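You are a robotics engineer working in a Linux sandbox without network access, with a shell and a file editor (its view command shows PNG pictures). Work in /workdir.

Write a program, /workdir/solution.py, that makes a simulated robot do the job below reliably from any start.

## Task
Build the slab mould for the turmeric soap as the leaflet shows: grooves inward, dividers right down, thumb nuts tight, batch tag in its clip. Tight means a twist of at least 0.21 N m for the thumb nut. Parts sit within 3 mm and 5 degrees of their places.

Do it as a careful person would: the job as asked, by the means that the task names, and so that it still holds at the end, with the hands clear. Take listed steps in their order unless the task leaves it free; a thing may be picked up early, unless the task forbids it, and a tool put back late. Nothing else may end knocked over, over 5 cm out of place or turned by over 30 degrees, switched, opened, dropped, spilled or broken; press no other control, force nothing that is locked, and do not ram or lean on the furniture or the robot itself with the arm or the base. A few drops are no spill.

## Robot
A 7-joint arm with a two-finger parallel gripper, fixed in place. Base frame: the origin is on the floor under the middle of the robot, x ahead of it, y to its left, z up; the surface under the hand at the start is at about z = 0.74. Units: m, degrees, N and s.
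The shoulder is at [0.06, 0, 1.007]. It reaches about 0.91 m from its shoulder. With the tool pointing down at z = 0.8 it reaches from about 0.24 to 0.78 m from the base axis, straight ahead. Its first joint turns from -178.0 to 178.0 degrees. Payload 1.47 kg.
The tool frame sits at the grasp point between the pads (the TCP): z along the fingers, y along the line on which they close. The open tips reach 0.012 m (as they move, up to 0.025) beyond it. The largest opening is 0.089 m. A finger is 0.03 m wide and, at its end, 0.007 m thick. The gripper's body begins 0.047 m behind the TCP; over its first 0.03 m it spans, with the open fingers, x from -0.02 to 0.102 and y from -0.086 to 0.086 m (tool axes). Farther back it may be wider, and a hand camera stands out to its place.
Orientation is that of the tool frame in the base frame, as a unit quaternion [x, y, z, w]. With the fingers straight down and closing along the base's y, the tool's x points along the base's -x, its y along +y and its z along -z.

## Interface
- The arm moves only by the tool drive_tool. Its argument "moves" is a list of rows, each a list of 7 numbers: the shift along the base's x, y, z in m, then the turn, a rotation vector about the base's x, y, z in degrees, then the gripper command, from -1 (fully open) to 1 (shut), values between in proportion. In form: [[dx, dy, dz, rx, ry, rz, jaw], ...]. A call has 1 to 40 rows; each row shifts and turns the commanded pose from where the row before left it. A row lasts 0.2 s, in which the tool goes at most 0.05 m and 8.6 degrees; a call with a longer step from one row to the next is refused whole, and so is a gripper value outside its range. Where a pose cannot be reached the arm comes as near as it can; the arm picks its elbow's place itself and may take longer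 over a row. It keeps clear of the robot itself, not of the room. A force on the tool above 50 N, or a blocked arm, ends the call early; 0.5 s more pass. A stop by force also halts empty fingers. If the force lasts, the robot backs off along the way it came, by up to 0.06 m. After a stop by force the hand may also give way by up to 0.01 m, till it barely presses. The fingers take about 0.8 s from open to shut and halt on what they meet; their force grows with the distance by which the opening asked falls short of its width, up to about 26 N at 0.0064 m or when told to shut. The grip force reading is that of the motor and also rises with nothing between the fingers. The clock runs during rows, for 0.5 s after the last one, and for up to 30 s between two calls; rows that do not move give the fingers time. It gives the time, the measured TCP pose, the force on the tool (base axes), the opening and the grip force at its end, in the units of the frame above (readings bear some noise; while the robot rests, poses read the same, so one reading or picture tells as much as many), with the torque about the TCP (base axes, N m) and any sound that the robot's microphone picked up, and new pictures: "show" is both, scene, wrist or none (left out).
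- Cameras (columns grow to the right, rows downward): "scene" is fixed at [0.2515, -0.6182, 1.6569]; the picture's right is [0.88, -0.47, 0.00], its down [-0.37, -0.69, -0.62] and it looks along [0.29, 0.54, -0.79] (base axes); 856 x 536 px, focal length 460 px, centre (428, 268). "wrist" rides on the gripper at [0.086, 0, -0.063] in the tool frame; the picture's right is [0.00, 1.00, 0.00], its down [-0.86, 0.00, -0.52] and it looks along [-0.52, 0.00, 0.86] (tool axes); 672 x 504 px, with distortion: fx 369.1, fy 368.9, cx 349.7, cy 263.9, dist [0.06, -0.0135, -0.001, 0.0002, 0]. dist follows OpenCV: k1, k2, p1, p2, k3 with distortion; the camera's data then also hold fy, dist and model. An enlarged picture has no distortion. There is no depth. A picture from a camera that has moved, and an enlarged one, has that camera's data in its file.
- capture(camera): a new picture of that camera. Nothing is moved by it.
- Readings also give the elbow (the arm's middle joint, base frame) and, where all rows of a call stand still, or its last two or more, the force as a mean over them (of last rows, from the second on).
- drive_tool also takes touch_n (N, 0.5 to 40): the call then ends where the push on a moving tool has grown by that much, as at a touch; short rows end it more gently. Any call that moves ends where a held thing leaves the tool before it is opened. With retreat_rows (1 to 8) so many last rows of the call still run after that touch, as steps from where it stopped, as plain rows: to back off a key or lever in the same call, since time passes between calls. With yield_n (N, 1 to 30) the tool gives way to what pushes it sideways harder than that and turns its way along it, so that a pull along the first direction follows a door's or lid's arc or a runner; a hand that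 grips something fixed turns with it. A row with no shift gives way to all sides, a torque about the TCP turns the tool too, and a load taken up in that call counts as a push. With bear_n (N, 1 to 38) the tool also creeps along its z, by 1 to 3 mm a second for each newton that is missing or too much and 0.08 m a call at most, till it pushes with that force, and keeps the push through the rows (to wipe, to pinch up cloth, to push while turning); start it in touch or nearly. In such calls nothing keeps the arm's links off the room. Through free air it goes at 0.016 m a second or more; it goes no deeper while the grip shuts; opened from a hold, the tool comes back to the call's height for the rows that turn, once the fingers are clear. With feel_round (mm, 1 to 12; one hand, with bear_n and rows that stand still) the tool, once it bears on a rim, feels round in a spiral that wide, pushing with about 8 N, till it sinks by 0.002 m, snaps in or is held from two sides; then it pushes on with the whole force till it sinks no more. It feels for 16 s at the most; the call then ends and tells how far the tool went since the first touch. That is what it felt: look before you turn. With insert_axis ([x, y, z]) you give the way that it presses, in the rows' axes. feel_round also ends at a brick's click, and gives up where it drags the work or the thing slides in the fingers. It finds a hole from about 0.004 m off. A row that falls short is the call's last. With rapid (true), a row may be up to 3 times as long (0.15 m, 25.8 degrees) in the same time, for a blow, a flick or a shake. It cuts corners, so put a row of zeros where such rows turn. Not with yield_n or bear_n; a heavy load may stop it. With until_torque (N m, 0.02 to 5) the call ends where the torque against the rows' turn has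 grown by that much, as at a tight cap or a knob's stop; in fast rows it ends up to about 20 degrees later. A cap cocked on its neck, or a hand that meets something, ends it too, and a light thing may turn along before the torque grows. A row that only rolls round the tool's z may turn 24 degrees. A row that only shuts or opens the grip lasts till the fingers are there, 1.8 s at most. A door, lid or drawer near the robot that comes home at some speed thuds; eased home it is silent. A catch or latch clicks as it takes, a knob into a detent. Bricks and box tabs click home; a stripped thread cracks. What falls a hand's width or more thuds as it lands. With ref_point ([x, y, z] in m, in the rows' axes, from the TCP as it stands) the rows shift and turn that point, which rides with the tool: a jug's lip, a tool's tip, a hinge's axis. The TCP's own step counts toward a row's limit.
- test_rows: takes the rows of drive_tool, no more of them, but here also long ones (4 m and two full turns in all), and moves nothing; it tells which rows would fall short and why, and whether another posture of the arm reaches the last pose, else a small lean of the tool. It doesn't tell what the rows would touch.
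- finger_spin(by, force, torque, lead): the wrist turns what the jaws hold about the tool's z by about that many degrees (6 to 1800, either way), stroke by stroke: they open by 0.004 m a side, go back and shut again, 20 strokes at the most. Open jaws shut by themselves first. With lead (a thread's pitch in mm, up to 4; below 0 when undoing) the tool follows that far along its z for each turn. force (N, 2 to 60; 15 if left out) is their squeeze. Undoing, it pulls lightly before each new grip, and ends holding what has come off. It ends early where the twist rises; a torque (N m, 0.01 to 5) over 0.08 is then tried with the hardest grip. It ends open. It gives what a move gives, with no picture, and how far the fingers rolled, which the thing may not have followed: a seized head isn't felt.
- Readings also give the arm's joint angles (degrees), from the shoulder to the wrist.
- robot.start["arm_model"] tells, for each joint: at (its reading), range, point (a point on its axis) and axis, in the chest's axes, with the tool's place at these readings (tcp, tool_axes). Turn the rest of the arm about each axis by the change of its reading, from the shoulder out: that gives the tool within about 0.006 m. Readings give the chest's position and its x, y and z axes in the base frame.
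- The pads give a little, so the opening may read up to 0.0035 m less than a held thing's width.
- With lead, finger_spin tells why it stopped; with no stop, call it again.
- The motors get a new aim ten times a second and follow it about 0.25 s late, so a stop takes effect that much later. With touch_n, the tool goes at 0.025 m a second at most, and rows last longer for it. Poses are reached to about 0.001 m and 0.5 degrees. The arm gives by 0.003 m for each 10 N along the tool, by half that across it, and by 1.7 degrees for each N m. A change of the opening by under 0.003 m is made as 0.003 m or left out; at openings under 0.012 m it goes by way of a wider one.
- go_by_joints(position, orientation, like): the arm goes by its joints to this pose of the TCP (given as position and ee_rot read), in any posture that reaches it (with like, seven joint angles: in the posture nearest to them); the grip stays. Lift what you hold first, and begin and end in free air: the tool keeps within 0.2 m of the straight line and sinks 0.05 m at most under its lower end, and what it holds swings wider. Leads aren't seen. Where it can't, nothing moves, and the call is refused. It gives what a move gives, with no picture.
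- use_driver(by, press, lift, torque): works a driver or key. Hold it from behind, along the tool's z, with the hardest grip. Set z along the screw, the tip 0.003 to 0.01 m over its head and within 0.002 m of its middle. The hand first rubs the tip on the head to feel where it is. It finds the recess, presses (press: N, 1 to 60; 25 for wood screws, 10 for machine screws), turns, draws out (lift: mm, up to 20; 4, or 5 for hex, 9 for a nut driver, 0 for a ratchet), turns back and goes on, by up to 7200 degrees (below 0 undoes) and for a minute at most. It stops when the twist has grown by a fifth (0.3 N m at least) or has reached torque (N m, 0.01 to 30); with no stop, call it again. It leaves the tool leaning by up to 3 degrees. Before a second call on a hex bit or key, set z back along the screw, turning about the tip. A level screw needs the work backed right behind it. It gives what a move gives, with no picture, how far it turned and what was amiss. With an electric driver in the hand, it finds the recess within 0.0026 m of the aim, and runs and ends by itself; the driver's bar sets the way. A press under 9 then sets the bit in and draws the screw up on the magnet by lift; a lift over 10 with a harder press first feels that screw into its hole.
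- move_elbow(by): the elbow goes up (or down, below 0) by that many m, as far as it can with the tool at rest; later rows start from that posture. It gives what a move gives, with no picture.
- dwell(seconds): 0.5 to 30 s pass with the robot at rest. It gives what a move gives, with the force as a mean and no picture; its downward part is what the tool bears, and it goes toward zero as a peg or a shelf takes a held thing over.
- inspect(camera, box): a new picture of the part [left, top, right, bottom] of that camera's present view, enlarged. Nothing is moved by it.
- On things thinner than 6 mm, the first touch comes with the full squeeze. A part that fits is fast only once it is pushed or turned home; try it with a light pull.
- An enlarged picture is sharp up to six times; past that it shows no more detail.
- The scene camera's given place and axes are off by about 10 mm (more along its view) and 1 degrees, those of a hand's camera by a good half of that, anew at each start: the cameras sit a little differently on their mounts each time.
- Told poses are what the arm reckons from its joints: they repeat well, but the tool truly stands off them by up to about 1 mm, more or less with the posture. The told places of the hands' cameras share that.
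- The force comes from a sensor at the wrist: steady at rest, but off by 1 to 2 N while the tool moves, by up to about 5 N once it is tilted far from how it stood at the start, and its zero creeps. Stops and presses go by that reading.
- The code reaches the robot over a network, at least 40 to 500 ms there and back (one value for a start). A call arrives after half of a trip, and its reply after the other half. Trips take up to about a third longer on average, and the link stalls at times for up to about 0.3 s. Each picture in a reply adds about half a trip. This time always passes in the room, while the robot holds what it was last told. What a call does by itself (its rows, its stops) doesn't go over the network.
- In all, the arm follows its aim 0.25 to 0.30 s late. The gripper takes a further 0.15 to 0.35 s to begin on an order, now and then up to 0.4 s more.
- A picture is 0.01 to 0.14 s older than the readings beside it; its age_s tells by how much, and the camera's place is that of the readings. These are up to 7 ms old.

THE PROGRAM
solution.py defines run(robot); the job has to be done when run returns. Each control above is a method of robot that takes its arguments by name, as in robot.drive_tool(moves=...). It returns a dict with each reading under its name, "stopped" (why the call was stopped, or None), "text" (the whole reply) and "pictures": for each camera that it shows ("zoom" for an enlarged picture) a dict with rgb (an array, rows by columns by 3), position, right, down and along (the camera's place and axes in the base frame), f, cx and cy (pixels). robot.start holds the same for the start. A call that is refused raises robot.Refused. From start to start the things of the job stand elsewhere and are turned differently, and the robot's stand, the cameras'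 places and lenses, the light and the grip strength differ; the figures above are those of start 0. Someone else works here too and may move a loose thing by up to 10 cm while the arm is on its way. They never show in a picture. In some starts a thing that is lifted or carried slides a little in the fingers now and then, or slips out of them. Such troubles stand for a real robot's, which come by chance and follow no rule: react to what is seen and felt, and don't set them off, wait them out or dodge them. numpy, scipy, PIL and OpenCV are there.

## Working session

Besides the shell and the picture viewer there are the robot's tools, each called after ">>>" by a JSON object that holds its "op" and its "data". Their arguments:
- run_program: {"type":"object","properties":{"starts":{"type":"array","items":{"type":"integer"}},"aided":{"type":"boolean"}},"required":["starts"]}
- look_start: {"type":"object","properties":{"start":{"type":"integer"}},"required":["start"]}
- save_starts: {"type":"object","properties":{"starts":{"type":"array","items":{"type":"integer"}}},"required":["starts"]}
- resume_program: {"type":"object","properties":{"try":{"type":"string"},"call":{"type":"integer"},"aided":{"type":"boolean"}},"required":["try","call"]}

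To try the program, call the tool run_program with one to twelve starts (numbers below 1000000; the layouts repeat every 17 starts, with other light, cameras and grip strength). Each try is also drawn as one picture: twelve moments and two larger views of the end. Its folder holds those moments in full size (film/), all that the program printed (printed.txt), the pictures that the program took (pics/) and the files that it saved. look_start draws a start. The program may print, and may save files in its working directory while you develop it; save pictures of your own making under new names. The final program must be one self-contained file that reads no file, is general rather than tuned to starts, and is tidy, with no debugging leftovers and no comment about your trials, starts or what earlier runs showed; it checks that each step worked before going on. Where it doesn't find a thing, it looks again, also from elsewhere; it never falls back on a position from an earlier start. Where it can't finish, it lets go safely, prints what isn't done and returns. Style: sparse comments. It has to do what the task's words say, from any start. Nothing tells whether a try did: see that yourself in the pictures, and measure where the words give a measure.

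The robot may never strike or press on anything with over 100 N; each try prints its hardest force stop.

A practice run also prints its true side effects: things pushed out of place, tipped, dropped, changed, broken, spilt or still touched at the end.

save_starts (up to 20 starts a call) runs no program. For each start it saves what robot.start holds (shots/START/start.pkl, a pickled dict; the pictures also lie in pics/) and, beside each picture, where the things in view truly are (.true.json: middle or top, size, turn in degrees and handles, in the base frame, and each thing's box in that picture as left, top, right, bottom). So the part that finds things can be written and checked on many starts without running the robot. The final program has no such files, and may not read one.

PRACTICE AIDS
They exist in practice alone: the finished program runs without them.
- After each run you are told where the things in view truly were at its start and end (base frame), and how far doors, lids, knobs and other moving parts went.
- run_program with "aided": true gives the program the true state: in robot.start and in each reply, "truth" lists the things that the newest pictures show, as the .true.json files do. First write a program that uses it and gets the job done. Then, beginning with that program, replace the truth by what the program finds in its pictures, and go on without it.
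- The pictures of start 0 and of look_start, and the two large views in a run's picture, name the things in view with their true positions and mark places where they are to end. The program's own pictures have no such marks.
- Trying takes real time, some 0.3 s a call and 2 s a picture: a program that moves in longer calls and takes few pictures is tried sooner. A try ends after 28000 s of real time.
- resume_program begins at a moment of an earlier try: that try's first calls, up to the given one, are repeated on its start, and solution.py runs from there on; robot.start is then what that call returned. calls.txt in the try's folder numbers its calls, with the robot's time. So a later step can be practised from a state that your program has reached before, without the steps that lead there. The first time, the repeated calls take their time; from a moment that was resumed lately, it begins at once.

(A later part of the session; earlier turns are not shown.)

>>> {"op": "run_program", "data": {"starts": [17,19,20,21,24,26,28,32], "aided": true}}

```text
start 17: the program ran to its end; ended at 64 s after 33 calls; force stops 0; side effects: none; picture: runs/007_start17/film.png
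truly, at the start (base frame, m): mould base middle [0.553, 0.004, 0.786], turned -89.0 degrees; short mould wall middle [0.647, -0.406, 0.773], turned -5.0 degrees; long divider middle [0.585, 0.344, 0.773], turned 0.0 degrees; clamp bar middle [0.585, 0.262, 0.754], turned -90.0 degrees; long mould wall middle [0.59, 0.536, 0.765], turned -17.0 degrees; long mould wall middle [0.585, 0.388, 0.773], turned 180.0 degrees; long divider middle [0.585, 0.306, 0.773], turned 0.0 degrees; clamp bar middle [0.585, 0.214, 0.754], turned -90.0 degrees; short mould wall middle [0.642, -0.452, 0.773], turned -5.0 degrees; cross divider middle [0.663, -0.24, 0.773], turned -5.0 degrees; cross divider middle [0.659, -0.28, 0.773], turned -5.0 degrees; cross divider middle [0.655, -0.321, 0.773], turned -5.0 degrees; batch tag middle [0.478, -0.436, 0.789], turned -5.0 degrees; cross divider middle [0.651, -0.362, 0.773], turned -5.0 degrees; thumb nut middle [0.529, -0.214, 0.756], turned -118.0 degrees; thumb nut middle [0.444, -0.253, 0.756], turned -143.0 degrees
truly, at the end (base frame, m): mould base middle [0.553, 0.004, 0.786], turned -89.0 degrees; short mould wall middle [0.647, -0.406, 0.773], turned -5.0 degrees; long divider middle [0.585, 0.344, 0.773], turned 0.0 degrees; clamp bar middle [0.585, 0.262, 0.754], turned -90.0 degrees; long mould wall middle [0.59, 0.536, 0.765], turned -17.0 degrees; long mould wall middle [0.585, 0.388, 0.773], turned 180.0 degrees; long divider middle [0.585, 0.306, 0.773], turned 0.0 degrees; clamp bar middle [0.585, 0.214, 0.754], turned -90.0 degrees; short mould wall middle [0.642, -0.452, 0.773], turned -5.0 degrees; cross divider middle [0.663, -0.24, 0.773], turned -5.0 degrees; cross divider middle [0.659, -0.28, 0.773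], turned -5.0 degrees; cross divider middle [0.655, -0.321, 0.773], turned -5.0 degrees; batch tag middle [0.478, -0.436, 0.789], turned -5.0 degrees; cross divider middle [0.651, -0.362, 0.773], turned -5.0 degrees; thumb nut middle [0.529, -0.214, 0.756], turned -118.0 degrees; thumb nut middle [0.444, -0.253, 0.756], turned -143.0 degrees

start 19: the program ran to its end; ended at 56 s after 33 calls; force stops 0; side effects: none; picture: runs/007_start19/film.png
truly, at the start (base frame, m): mould base middle [0.554, -0.002, 0.786], turned -87.0 degrees; short mould wall middle [0.606, -0.394, 0.773], turned 2.0 degrees; long divider middle [0.527, 0.357, 0.773], turned 1.0 degrees; clamp bar middle [0.529, 0.275, 0.754], turned -89.0 degrees; long mould wall middle [0.546, 0.522, 0.77], turned -21.0 degrees; long mould wall middle [0.39, 0.22, 0.773], turned -90.0 degrees; long divider middle [0.528, 0.319, 0.773], turned 1.0 degrees; clamp bar middle [0.53, 0.227, 0.754], turned -89.0 degrees; short mould wall middle [0.608, -0.44, 0.773], turned 2.0 degrees; cross divider middle [0.601, -0.227, 0.773], turned 2.0 degrees; cross divider middle [0.602, -0.268, 0.773], turned 2.0 degrees; cross divider middle [0.604, -0.309, 0.773], turned 2.0 degrees; batch tag middle [0.443, -0.446, 0.789], turned 2.0 degrees; cross divider middle [0.605, -0.35, 0.773], turned 2.0 degrees; thumb nut middle [0.466, -0.232, 0.756], turned -88.0 degrees; thumb nut middle [0.371, -0.262, 0.751], turned 113.0 degrees
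truly, at the end (base frame, m): mould base middle [0.554, -0.002, 0.786], turned -87.0 degrees; short mould wall middle [0.606, -0.394, 0.773], turned 2.0 degrees; long divider middle [0.527, 0.357, 0.773], turned 1.0 degrees; clamp bar middle [0.529, 0.275, 0.754], turned -89.0 degrees; long mould wall middle [0.546, 0.522, 0.77], turned -21.0 degrees; long mould wall middle [0.39, 0.22, 0.773], turned -90.0 degrees; long divider middle [0.528, 0.319, 0.773], turned 1.0 degrees; clamp bar middle [0.53, 0.227, 0.754], turned -89.0 degrees; short mould wall middle [0.608, -0.44, 0.773], turned 2.0 degrees; cross divider middle [0.601, -0.227, 0.773], turned 2.0 degrees; cross divider middle [0.602, -0.268, 0.773], turned 2.0 degrees; cross divider middle [0.604, -0.309, 0.773], turned 2.0 degrees; batch tag middle [0.443, -0.446, 0.789], turned 2.0 degrees; cross divider middle [0.605, -0.35, 0.773], turned 2.0 degrees; thumb nut middle [0.466, -0.232, 0.756], turned -88.0 degrees; thumb nut middle [0.371, -0.262, 0.751], turned 113.0 degrees

start 20: the program ran to its end; ended at 59 s after 34 calls; force stops 0; side effects: none; picture: runs/007_start20/film.png
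truly, at the start (base frame, m): mould base middle [0.609, 0.105, 0.786], turned -89.0 degrees; short mould wall middle [0.658, -0.265, 0.773], turned 0.0 degrees; long divider middle [0.586, 0.454, 0.773], turned -7.0 degrees; clamp bar middle [0.576, 0.373, 0.754], turned -97.0 degrees; long mould wall middle [0.542, 0.574, 0.773], turned 160.0 degrees; long mould wall middle [0.592, 0.498, 0.773], turned 173.0 degrees; long divider middle [0.581, 0.416, 0.773], turned -7.0 degrees; clamp bar middle [0.57, 0.325, 0.754], turned -97.0 degrees; short mould wall middle [0.658, -0.311, 0.773], turned 0.0 degrees; cross divider middle [0.658, -0.098, 0.773], turned 0.0 degrees; cross divider middle [0.658, -0.139, 0.773], turned 0.0 degrees; cross divider middle [0.658, -0.18, 0.773], turned 0.0 degrees; batch tag middle [0.493, -0.311, 0.789], turned 0.0 degrees; cross divider middle [0.658, -0.221, 0.773], turned 0.0 degrees; thumb nut middle [0.523, -0.098, 0.756], turned -90.0 degrees; thumb nut middle [0.452, -0.123, 0.756], turned 150.0 degrees
truly, at the end (base frame, m): mould base middle [0.609, 0.105, 0.786], turned -89.0 degrees; short mould wall middle [0.658, -0.265, 0.773], turned 0.0 degrees; long divider middle [0.586, 0.454, 0.773], turned -7.0 degrees; clamp bar middle [0.576, 0.373, 0.754], turned -97.0 degrees; long mould wall middle [0.542, 0.574, 0.773], turned 160.0 degrees; long mould wall middle [0.592, 0.498, 0.773], turned 173.0 degrees; long divider middle [0.581, 0.416, 0.773], turned -7.0 degrees; clamp bar middle [0.57, 0.325, 0.754], turned -97.0 degrees; short mould wall middle [0.658, -0.311, 0.773], turned 0.0 degrees; cross divider middle [0.658, -0.098, 0.773], turned 0.0 degrees; cross divider middle [0.658, -0.139, 0.773], turned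 0.0 degrees; cross divider middle [0.658, -0.18, 0.773], turned 0.0 degrees; batch tag middle [0.493, -0.311, 0.789], turned 0.0 degrees; cross divider middle [0.658, -0.221, 0.773], turned 0.0 degrees; thumb nut middle [0.523, -0.098, 0.756], turned -90.0 degrees; thumb nut middle [0.452, -0.123, 0.756], turned 150.0 degrees

start 21: the program ran to its end; ended at 56 s after 35 calls; force stops 0; side effects: none; picture: runs/007_start21/film.png
truly, at the start (base frame, m): mould base middle [0.578, -0.003, 0.786], turned -93.0 degrees; short mould wall middle [0.648, -0.394, 0.773], turned -2.0 degrees; long divider middle [0.564, 0.369, 0.773], turned 0.0 degrees; clamp bar middle [0.564, 0.287, 0.754], turned -90.0 degrees; long mould wall middle [0.564, 0.463, 0.773], turned -180.0 degrees; long mould wall middle [0.606, 0.525, 0.749], turned 178.0 degrees; long divider middle [0.564, 0.331, 0.773], turned 0.0 degrees; clamp bar middle [0.564, 0.239, 0.754], turned -90.0 degrees; short mould wall middle [0.646, -0.44, 0.773], turned -2.0 degrees; cross divider middle [0.655, -0.228, 0.773], turned -2.0 degrees; cross divider middle [0.653, -0.269, 0.773], turned -2.0 degrees; cross divider middle [0.651, -0.31, 0.773], turned -2.0 degrees; batch tag middle [0.481, -0.433, 0.789], turned -2.0 degrees; cross divider middle [0.65, -0.351, 0.773], turned -2.0 degrees; thumb nut middle [0.539, -0.231, 0.756], turned -27.0 degrees; thumb nut middle [0.473, -0.272, 0.756], turned -92.0 degrees
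truly, at the end (base frame, m): mould base middle [0.578, -0.003, 0.786], turned -93.0 degrees; short mould wall middle [0.648, -0.394, 0.773], turned -2.0 degrees; long divider middle [0.564, 0.369, 0.773], turned 0.0 degrees; clamp bar middle [0.564, 0.287, 0.754], turned -90.0 degrees; long mould wall middle [0.564, 0.463, 0.773], turned -180.0 degrees; long mould wall middle [0.606, 0.525, 0.749], turned 178.0 degrees; long divider middle [0.564, 0.331, 0.773], turned 0.0 degrees; clamp bar middle [0.564, 0.239, 0.754], turned -90.0 degrees; short mould wall middle [0.646, -0.44, 0.773], turned -2.0 degrees; cross divider middle [0.655, -0.228, 0.773], turned -2.0 degrees; cross divider middle [0.653, -0.269, 0.773], turned -2.0 degrees; cross divider middle [0.651, -0.31, 0.773], turned -2.0 degrees; batch tag middle [0.481, -0.433, 0.789], turned -2.0 degrees; cross divider middle [0.65, -0.351, 0.773], turned -2.0 degrees; thumb nut middle [0.539, -0.231, 0.756], turned -27.0 degrees; thumb nut middle [0.473, -0.272, 0.756], turned -92.0 degrees

start 24: the program ran to its end; ended at 50 s after 33 calls; force stops 0; side effects: none; picture: runs/007_start24/film.png
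truly, at the start (base frame, m): mould base middle [0.403, 0.351, 0.786], turned -47.0 degrees; short mould wall middle [0.724, 0.103, 0.773], turned 42.0 degrees; long divider middle [0.17, 0.586, 0.773], turned 45.0 degrees; clamp bar middle [0.228, 0.528, 0.754], turned -45.0 degrees; long mould wall middle [0.077, 0.763, 0.765], turned -123.0 degrees; long mould wall middle [0.139, 0.617, 0.773], turned -135.0 degrees; long divider middle [0.197, 0.559, 0.773], turned 45.0 degrees; clamp bar middle [0.262, 0.494, 0.754], turned -45.0 degrees; short mould wall middle [0.755, 0.068, 0.773], turned 42.0 degrees; cross divider middle [0.613, 0.227, 0.773], turned 42.0 degrees; cross divider middle [0.64, 0.197, 0.773], turned 42.0 degrees; cross divider middle [0.668, 0.166, 0.773], turned 42.0 degrees; batch tag middle [0.631, -0.041, 0.789], turned 42.0 degrees; cross divider middle [0.695, 0.135, 0.773], turned 42.0 degrees; thumb nut middle [0.512, 0.138, 0.756], turned -48.0 degrees; thumb nut middle [0.534, 0.089, 0.756], turned 115.0 degrees
truly, at the end (base frame, m): mould base middle [0.403, 0.351, 0.786], turned -47.0 degrees; short mould wall middle [0.724, 0.103, 0.773], turned 42.0 degrees; long divider middle [0.17, 0.586, 0.773], turned 45.0 degrees; clamp bar middle [0.228, 0.528, 0.754], turned -45.0 degrees; long mould wall middle [0.077, 0.763, 0.765], turned -123.0 degrees; long mould wall middle [0.139, 0.617, 0.773], turned -135.0 degrees; long divider middle [0.197, 0.559, 0.773], turned 45.0 degrees; clamp bar middle [0.262, 0.494, 0.754], turned -45.0 degrees; short mould wall middle [0.755, 0.068, 0.773], turned 42.0 degrees; cross divider middle [0.613, 0.227, 0.773], turned 42.0 degrees; cross divider middle [0.64, 0.197, 0.773], turned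 42.0 degrees; cross divider middle [0.668, 0.166, 0.773], turned 42.0 degrees; cross divider middle [0.695, 0.135, 0.773], turned 42.0 degrees; thumb nut middle [0.512, 0.138, 0.756], turned -48.0 degrees; thumb nut middle [0.534, 0.089, 0.756], turned 115.0 degrees; thumb nut middle [0.581, 0.06, 0.756], turned -48.0 degrees

start 26: the program ran to its end; ended at 58 s after 35 calls; force stops 0; side effects: none; picture: runs/007_start26/film.png
truly, at the start (base frame, m): mould base middle [0.572, -0.05, 0.786], turned -88.0 degrees; short mould wall middle [0.657, -0.445, 0.773], turned 1.0 degrees; long divider middle [0.585, 0.294, 0.773], turned 0.0 degrees; clamp bar middle [0.522, 0.208, 0.754], turned 81.0 degrees; long mould wall middle [0.585, 0.388, 0.773], turned 180.0 degrees; long mould wall middle [0.585, 0.338, 0.773], turned 180.0 degrees; long divider middle [0.585, 0.256, 0.773], turned 0.0 degrees; clamp bar middle [0.599, 0.492, 0.746], turned 105.0 degrees; short mould wall middle [0.657, -0.491, 0.773], turned 1.0 degrees; cross divider middle [0.653, -0.278, 0.773], turned 1.0 degrees; cross divider middle [0.654, -0.319, 0.773], turned 1.0 degrees; cross divider middle [0.655, -0.36, 0.773], turned 1.0 degrees; batch tag middle [0.492, -0.494, 0.789], turned 1.0 degrees; cross divider middle [0.656, -0.401, 0.773], turned 1.0 degrees; thumb nut middle [0.518, -0.281, 0.756], turned -89.0 degrees; thumb nut middle [0.398, -0.292, 0.748], turned -107.0 degrees
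truly, at the end (base frame, m): mould base middle [0.572, -0.05, 0.786], turned -88.0 degrees; short mould wall middle [0.657, -0.445, 0.773], turned 1.0 degrees; long mould wall middle [0.585, 0.388, 0.773], turned 180.0 degrees; long mould wall middle [0.585, 0.338, 0.773], turned 180.0 degrees; clamp bar middle [0.599, 0.492, 0.746], turned 105.0 degrees; short mould wall middle [0.657, -0.491, 0.773], turned 1.0 degrees; cross divider middle [0.653, -0.278, 0.773], turned 1.0 degrees; cross divider middle [0.654, -0.319, 0.773], turned 1.0 degrees; cross divider middle [0.655, -0.36, 0.773], turned 1.0 degrees; batch tag middle [0.492, -0.494, 0.789], turned 1.0 degrees; cross divider middle [0.656, -0.401, 0.773], turned 1.0 degrees; thumb nut middle [0.518, -0.281, 0.756], turned -89.0 degrees; thumb nut middle [0.398, -0.292, 0.748], turned -107.0 degrees; thumb nut middle [0.538, -0.391, 0.756], turned 28.0 degrees; thumb nut middle [0.417, -0.423, 0.748], turned 25.0 degrees; short parts board middle [0.595, -0.384, 0.752], turned -89.0 degrees

start 28: the program ran to its end; ended at 56 s after 35 calls; force stops 0; side effects: none; picture: runs/007_start28/film.png
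truly, at the start (base frame, m): mould base middle [0.583, 0.11, 0.786], turned -88.0 degrees; short mould wall middle [0.661, -0.284, 0.773], turned -1.0 degrees; long divider middle [0.592, 0.459, 0.773], turned 0.0 degrees; clamp bar middle [0.593, 0.377, 0.754], turned -90.0 degrees; long mould wall middle [0.616, 0.617, 0.749], turned 1.0 degrees; long mould wall middle [0.592, 0.503, 0.773], turned -180.0 degrees; long divider middle [0.592, 0.421, 0.773], turned 0.0 degrees; clamp bar middle [0.593, 0.329, 0.754], turned -90.0 degrees; short mould wall middle [0.66, -0.33, 0.773], turned -1.0 degrees; cross divider middle [0.665, -0.117, 0.773], turned -1.0 degrees; cross divider middle [0.664, -0.158, 0.773], turned -1.0 degrees; cross divider middle [0.663, -0.199, 0.773], turned -1.0 degrees; batch tag middle [0.495, -0.326, 0.789], turned -1.0 degrees; cross divider middle [0.662, -0.24, 0.773], turned -1.0 degrees; thumb nut middle [0.53, -0.114, 0.756], turned -91.0 degrees; thumb nut middle [0.416, -0.132, 0.748], turned -158.0 degrees
truly, at the end (base frame, m): mould base middle [0.583, 0.11, 0.786], turned -88.0 degrees; short mould wall middle [0.661, -0.284, 0.773], turned -1.0 degrees; long divider middle [0.592, 0.459, 0.773], turned 0.0 degrees; clamp bar middle [0.593, 0.377, 0.754], turned -90.0 degrees; long mould wall middle [0.616, 0.617, 0.749], turned 1.0 degrees; long mould wall middle [0.592, 0.503, 0.773], turned -180.0 degrees; long divider middle [0.592, 0.421, 0.773], turned 0.0 degrees; clamp bar middle [0.593, 0.329, 0.754], turned -90.0 degrees; short mould wall middle [0.66, -0.33, 0.773], turned -1.0 degrees; cross divider middle [0.665, -0.117, 0.773], turned -1.0 degrees; cross divider middle [0.664, -0.158, 0.773], turned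 -1.0 degrees; cross divider middle [0.663, -0.199, 0.773], turned -1.0 degrees; batch tag middle [0.495, -0.326, 0.789], turned -1.0 degrees; cross divider middle [0.662, -0.24, 0.773], turned -1.0 degrees; thumb nut middle [0.53, -0.114, 0.756], turned -91.0 degrees; thumb nut middle [0.416, -0.132, 0.748], turned -158.0 degrees

start 32: the program ran to its end; ended at 56 s after 34 calls; force stops 0; side effects: none; picture: runs/007_start32/film.png
truly, at the start (base frame, m): mould base middle [0.523, 0.161, 0.786], turned -93.0 degrees; short mould wall middle [0.599, -0.239, 0.773], turned -2.0 degrees; long divider middle [0.542, 0.519, 0.773], turned 0.0 degrees; clamp bar middle [0.542, 0.437, 0.754], turned -90.0 degrees; long mould wall middle [0.542, 0.613, 0.773], turned 180.0 degrees; long mould wall middle [0.542, 0.563, 0.773], turned 180.0 degrees; long divider middle [0.542, 0.481, 0.773], turned 0.0 degrees; clamp bar middle [0.542, 0.389, 0.754], turned -90.0 degrees; short mould wall middle [0.598, -0.285, 0.773], turned -2.0 degrees; cross divider middle [0.605, -0.072, 0.773], turned -2.0 degrees; cross divider middle [0.604, -0.113, 0.773], turned -2.0 degrees; cross divider middle [0.602, -0.154, 0.773], turned -2.0 degrees; batch tag middle [0.433, -0.279, 0.789], turned -2.0 degrees; cross divider middle [0.601, -0.195, 0.773], turned -2.0 degrees; thumb nut middle [0.471, -0.067, 0.756], turned -92.0 degrees; thumb nut middle [0.365, -0.086, 0.748], turned -14.0 degrees
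truly, at the end (base frame, m): mould base middle [0.523, 0.161, 0.786], turned -93.0 degrees; short mould wall middle [0.599, -0.239, 0.773], turned -2.0 degrees; long divider middle [0.542, 0.519, 0.773], turned 0.0 degrees; clamp bar middle [0.542, 0.437, 0.754], turned -90.0 degrees; long mould wall middle [0.542, 0.613, 0.773], turned 180.0 degrees; long mould wall middle [0.542, 0.563, 0.773], turned 180.0 degrees; long divider middle [0.542, 0.481, 0.773], turned 0.0 degrees; clamp bar middle [0.542, 0.389, 0.754], turned -90.0 degrees; short mould wall middle [0.598, -0.285, 0.773], turned -2.0 degrees; cross divider middle [0.605, -0.072, 0.773], turned -2.0 degrees; cross divider middle [0.604, -0.113, 0.773], turned -2.0 degrees; cross divider middle [0.602, -0.154, 0.773], turned -2.0 degrees; batch tag middle [0.433, -0.279, 0.789], turned -2.0 degrees; cross divider middle [0.601, -0.195, 0.773], turned -2.0 degrees; thumb nut middle [0.471, -0.067, 0.756], turned -92.0 degrees; thumb nut middle [0.365, -0.086, 0.748], turned -14.0 degrees
```

```bash
cd /workdir; ls runs; python3 - <<'EOF'
import pickle,glob
from PIL import Image
W=Image.new('RGB',(336*4,253*4))
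for i,f in enumerate(sorted(glob.glob('runs/007_*/shots.pkl'))):
    S={s['name']:s for s in pickle.load(open(f,'rb'))}
    for k,n in enumerate(('l1','r1')):
        W.paste(Image.fromarray(S[n]['rgb']).resize((336,253),Image.LANCZOS),(336*(2*(i%2)+k),253*(i//2)))
W.save('pics/m.png')
EOF
```

```text
002_start5
003_start6
004_start6
005_start0
005_start11
005_start14
005_start15
005_start2
005_start3
005_start4
005_start7
005_start9
006_start14
007_start17
007_start19
007_start20
007_start21
007_start24
007_start26
007_start28
007_start32
```

View /workdir/pics/m.png

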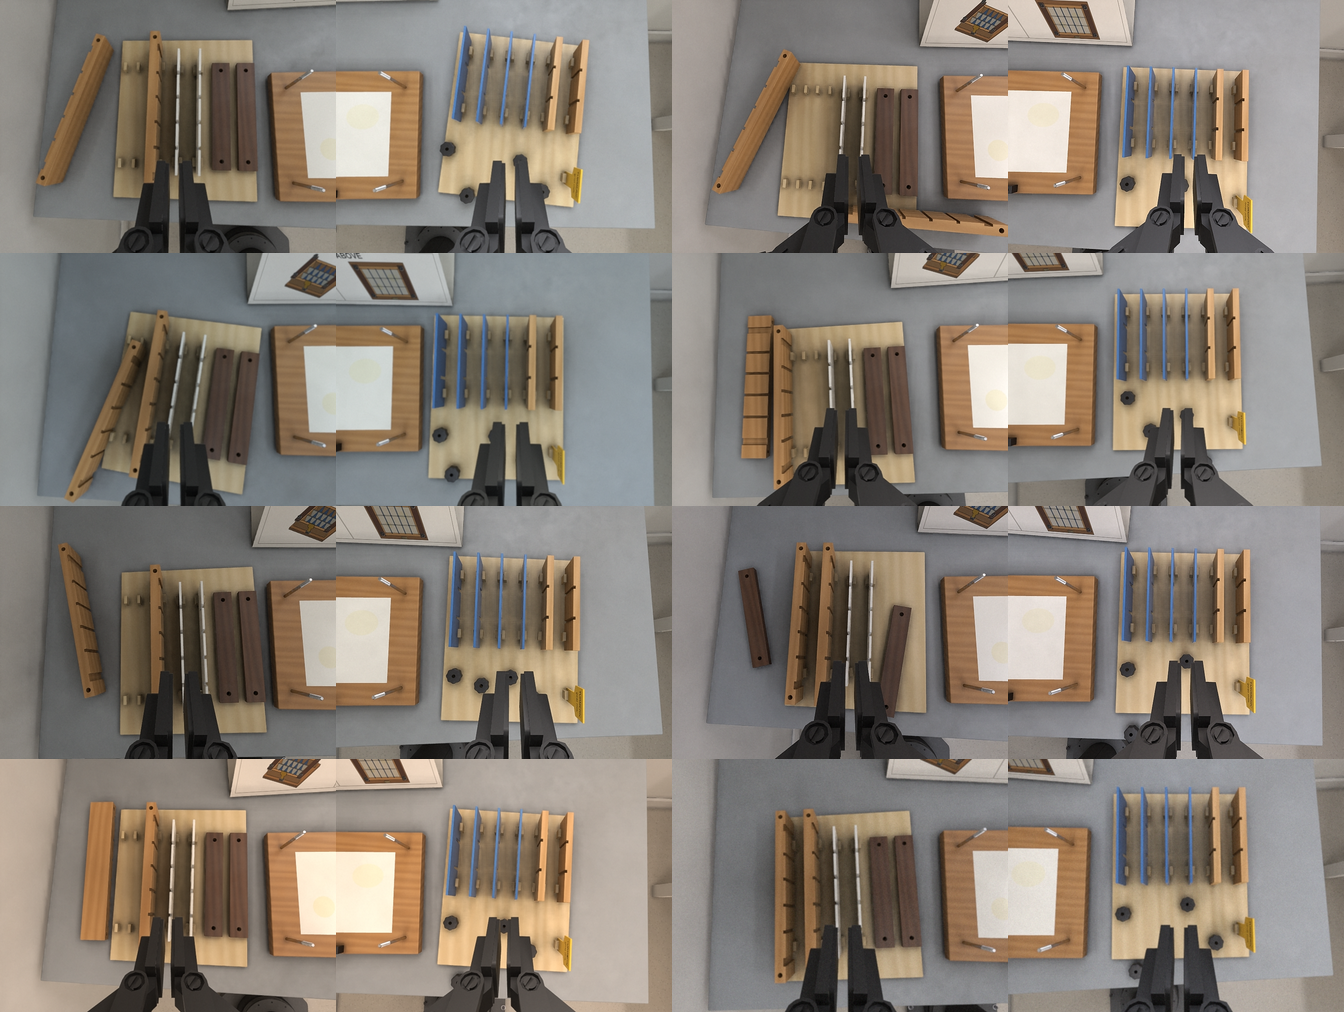

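```bash
cd /workdir && ls && cat src/a_base.py src/b_arm.py
```

```text
__pycache__
all.txt
dev
pics
runs
shots
solution.py
src
start0
"""Builds the slab mould: finds every part with the hand camera, fits it to its place and checks it."""
import cv2
import numpy as np
from scipy.spatial.transform import Rotation

MM = 1e-3
DEG = np.pi / 180
EX, EY, EZ = np.eye(3)


class Trouble(Exception):
    """A step that cannot be finished."""


# ---------------------------------------------------------------- poses

def rot(axis, angle):
    return Rotation.from_rotvec(np.asarray(axis, float) * angle).as_matrix()


def pose(p=(0, 0, 0), R=None):
    T = np.eye(4)
    T[:3, 3] = p
    if R is not None:
        T[:3, :3] = R
    return T


def inv(T):
    return pose(-T[:3, :3].T @ T[:3, 3], T[:3, :3].T)


def apply(T, P):
    return np.asarray(P) @ T[:3, :3].T + T[:3, 3]


def shifted(T, d):
    return pose(T[:3, 3] + d, T[:3, :3])


def twist(d):
    return pose(d[:3], Rotation.from_rotvec(d[3:]).as_matrix())


def rotvec(R):
    return Rotation.from_matrix(R).as_rotvec()


def untwist(T):
    return np.r_[T[:3, 3], rotvec(T[:3, :3])]


def unit(v):
    return v / np.maximum(np.linalg.norm(v, axis=-1, keepdims=True), 1e-12)


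def heading(v):
    return np.arctan2(v[1], v[0])


def wrap(a):
    return (a + np.pi) % (2 * np.pi) - np.pi


def hand(yaw, pitch=0.0):
    """Fingers down, the camera's side toward yaw, and the fingers swung toward that side by pitch."""
    return rot(EZ, yaw) @ rot(EX, np.pi) @ rot(EY, pitch)


def jaw_for(opening):
    return float(np.clip(0.978 - opening / 0.0452, -1, 1))


def tip_reach(opening):
    """How far the fingertips stand beyond the TCP."""
    return np.interp(opening, [0, 0.02, 0.035, 0.05, 0.065, 0.089], [0.0248, 0.0248, 0.024, 0.0224, 0.0196, 0.012])


# ---------------------------------------------------------------- arm

class Arm:
    STRETCH = 0.634

    def __init__(self, robot):
        self.robot = robot
        self.reply = robot.start
        self.jaw = -1.0
        self.aim = self.T
        model = robot.start["arm_model"]
        chest = pose(robot.start["chest position"], np.array(robot.start["chest axes"]).T)
        self.at = np.radians(model["at"])
        self.limits = np.radians(model["range"])
        self.points = apply(chest, model["point"])
        self.axes = unit(np.array(model["axis"]) @ chest[:3, :3].T)
        self.home = chest @ pose(model["tcp"], np.array(model["tool_axes"]).T)
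        self.shoulder = self.points[1]

    @property
    def T(self):
        return pose(self.reply["position"], Rotation.from_quat(self.reply["ee_rot"]).as_matrix())

    @property
    def force(self):
        return np.array(self.reply["wrist_force"])

    @property
    def opening(self):
        return self.reply["gripper_width"]

    def forward(self, q):
        T, J = np.eye(4), np.zeros((6, 7))
        for i in range(7):
            axis, point = T[:3, :3] @ self.axes[i], apply(T, self.points[i])
            J[:3, i], J[3:, i] = np.cross(point, axis), axis
            R = rot(self.axes[i], q[i] - self.at[i])
            T = T @ pose(self.points[i] - R @ self.points[i], R)
        T = T @ self.home
        J[:3] += np.cross(J[3:].T, T[:3, 3]).T
        return T, J

    def posture(self, T):
        """Joint angles for T with the elbow up."""
        q = np.array([self.bearing(T), 0.3, 0, 1.7, 0, 1.2, -self.swivel(T)])
        free = [0, 1, 3, 4, 5, 6]
        for _ in range(60):
            now, J = self.forward(q)
            e = np.r_[T[:3, 3] - now[:3, 3], rotvec(T[:3, :3] @ now[:3, :3].T)]
            J = J[:, free]
            q[free] += np.clip(J.T @ np.linalg.solve(J @ J.T + 1e-4 * np.eye(6), e), -0.25, 0.25)
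        return np.clip(q, self.limits[:, 0], self.limits[:, 1])

    def bearing(self, T):
        return heading(T[:3, 3] - self.shoulder)

    def swivel(self, T):
        """Turn of the hand from the middle of the wrist's range."""
        return wrap(heading(T[:3, 1]) + np.pi / 2 - self.bearing(T))

    def stretch(self, T):
        """Distance from shoulder to wrist that T needs."""
        d = T[:3, 3] - 0.247 * T[:3, 2] - self.shoulder
        along = d @ T[:3, 2]
        return np.hypot(np.linalg.norm(d - along * T[:3, 2]) - 0.076, along)

    def reaches(self, T):
        return 0.2 < self.stretch(T) < self.STRETCH and abs(self.swivel(T)) < 150 * DEG

    def drive(self, poses, **options):
        """One row for each pose. Returns why it stopped, or None."""
        for first in range(0, len(poses), 40):
            path = [self.aim] + list(poses[first:first + 40])
            rows = [[*(b[:3, 3] - a[:3, 3]), *np.degrees(rotvec(b[:3, :3] @ a[:3, :3].T)), self.jaw]
                    for a, b in zip(path, path[1:])]
            self.reply = self.robot.drive_tool(moves=np.round(rows, 6).tolist(), **options)
            self.aim = path[-1]
            if self.reply["stopped"]:
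                here = self.T
                spans = [(a, b) for a, b in zip(path, path[1:])]
                near = [self.between(a, b, s) for a, b in spans for s in np.linspace(0, 1, 11)]
                self.aim = min(near, key=lambda T: np.linalg.norm(untwist(inv(here) @ T) * [1, 1, 1, .1, .1, .1]))
                return self.reply["stopped"]
        return None

    @staticmethod
    def between(a, b, s):
        R = Rotation.from_rotvec(s * rotvec(b[:3, :3] @ a[:3, :3].T)).as_matrix() @ a[:3, :3]
        return pose(a[:3, 3] + s * (b[:3, 3] - a[:3, 3]), R)

    def line(self, a, b, step=0.04, turn=8 * DEG):
        """Poses from a to b, turning the way that keeps the wrist in its range."""
        yaw = self.swivel(b) - self.swivel(a) + wrap(self.bearing(b) - self.bearing(a))
        back = pose(b[:3, 3], rot(EZ, -yaw) @ b[:3, :3])
        angle = np.hypot(yaw, np.linalg.norm(rotvec(back[:3, :3] @ a[:3, :3].T)))
        n = int(max(1, np.ceil(np.linalg.norm(b[:3, 3] - a[:3, 3]) / step), np.ceil(angle / turn)))
        poses = []
        for s in np.arange(1, n + 1) / n:
            T = self.between(a, back, s)
            poses.append(pose(T[:3, 3], rot(EZ, s * yaw) @ T[:3, :3]))
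        return poses

    def move(self, *goals, step=0.04, turn=8 * DEG, rest=0, **options):
        poses = [self.aim]
        for goal in goals:
            poses += self.line(poses[-1], goal, step, turn)
        return self.drive(poses[1:] + [poses[-1]] * rest, **options)

    def unwind(self):
        """Turns the wrist to the middle of its range."""
        last = -np.radians(self.reply["joint angles"][6])
        turn = -(last + wrap(self.swivel(self.aim) - last))
        n = int(abs(turn) / (8 * DEG)) + 1
        self.drive([pose(self.aim[:3, 3], rot(EZ, turn * k / n) @ self.aim[:3, :3]) for k in range(1, n + 1)])

    def elbow_up(self):
        """Brings the arm back to its upright posture where it has drifted from it."""
        if abs(self.reply["joint angles"][2]) < 35:
            return
        try:
            self.reply = self.robot.go_by_joints(position=self.aim[:3, 3].tolist(),
                                                 orientation=Rotation.from_matrix(self.aim[:3, :3]).as_quat().tolist(),
                                                 like=np.degrees(self.posture(self.aim)).tolist())
        except self.robot.Refused:
            pass

    def grip(self, opening):
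        self.jaw = 1.0 if opening <= 0 else jaw_for(opening)
        return self.drive([self.aim] * 3)

    def wait(self, seconds=0.6):
        self.reply = self.robot.dwell(seconds=seconds)
```

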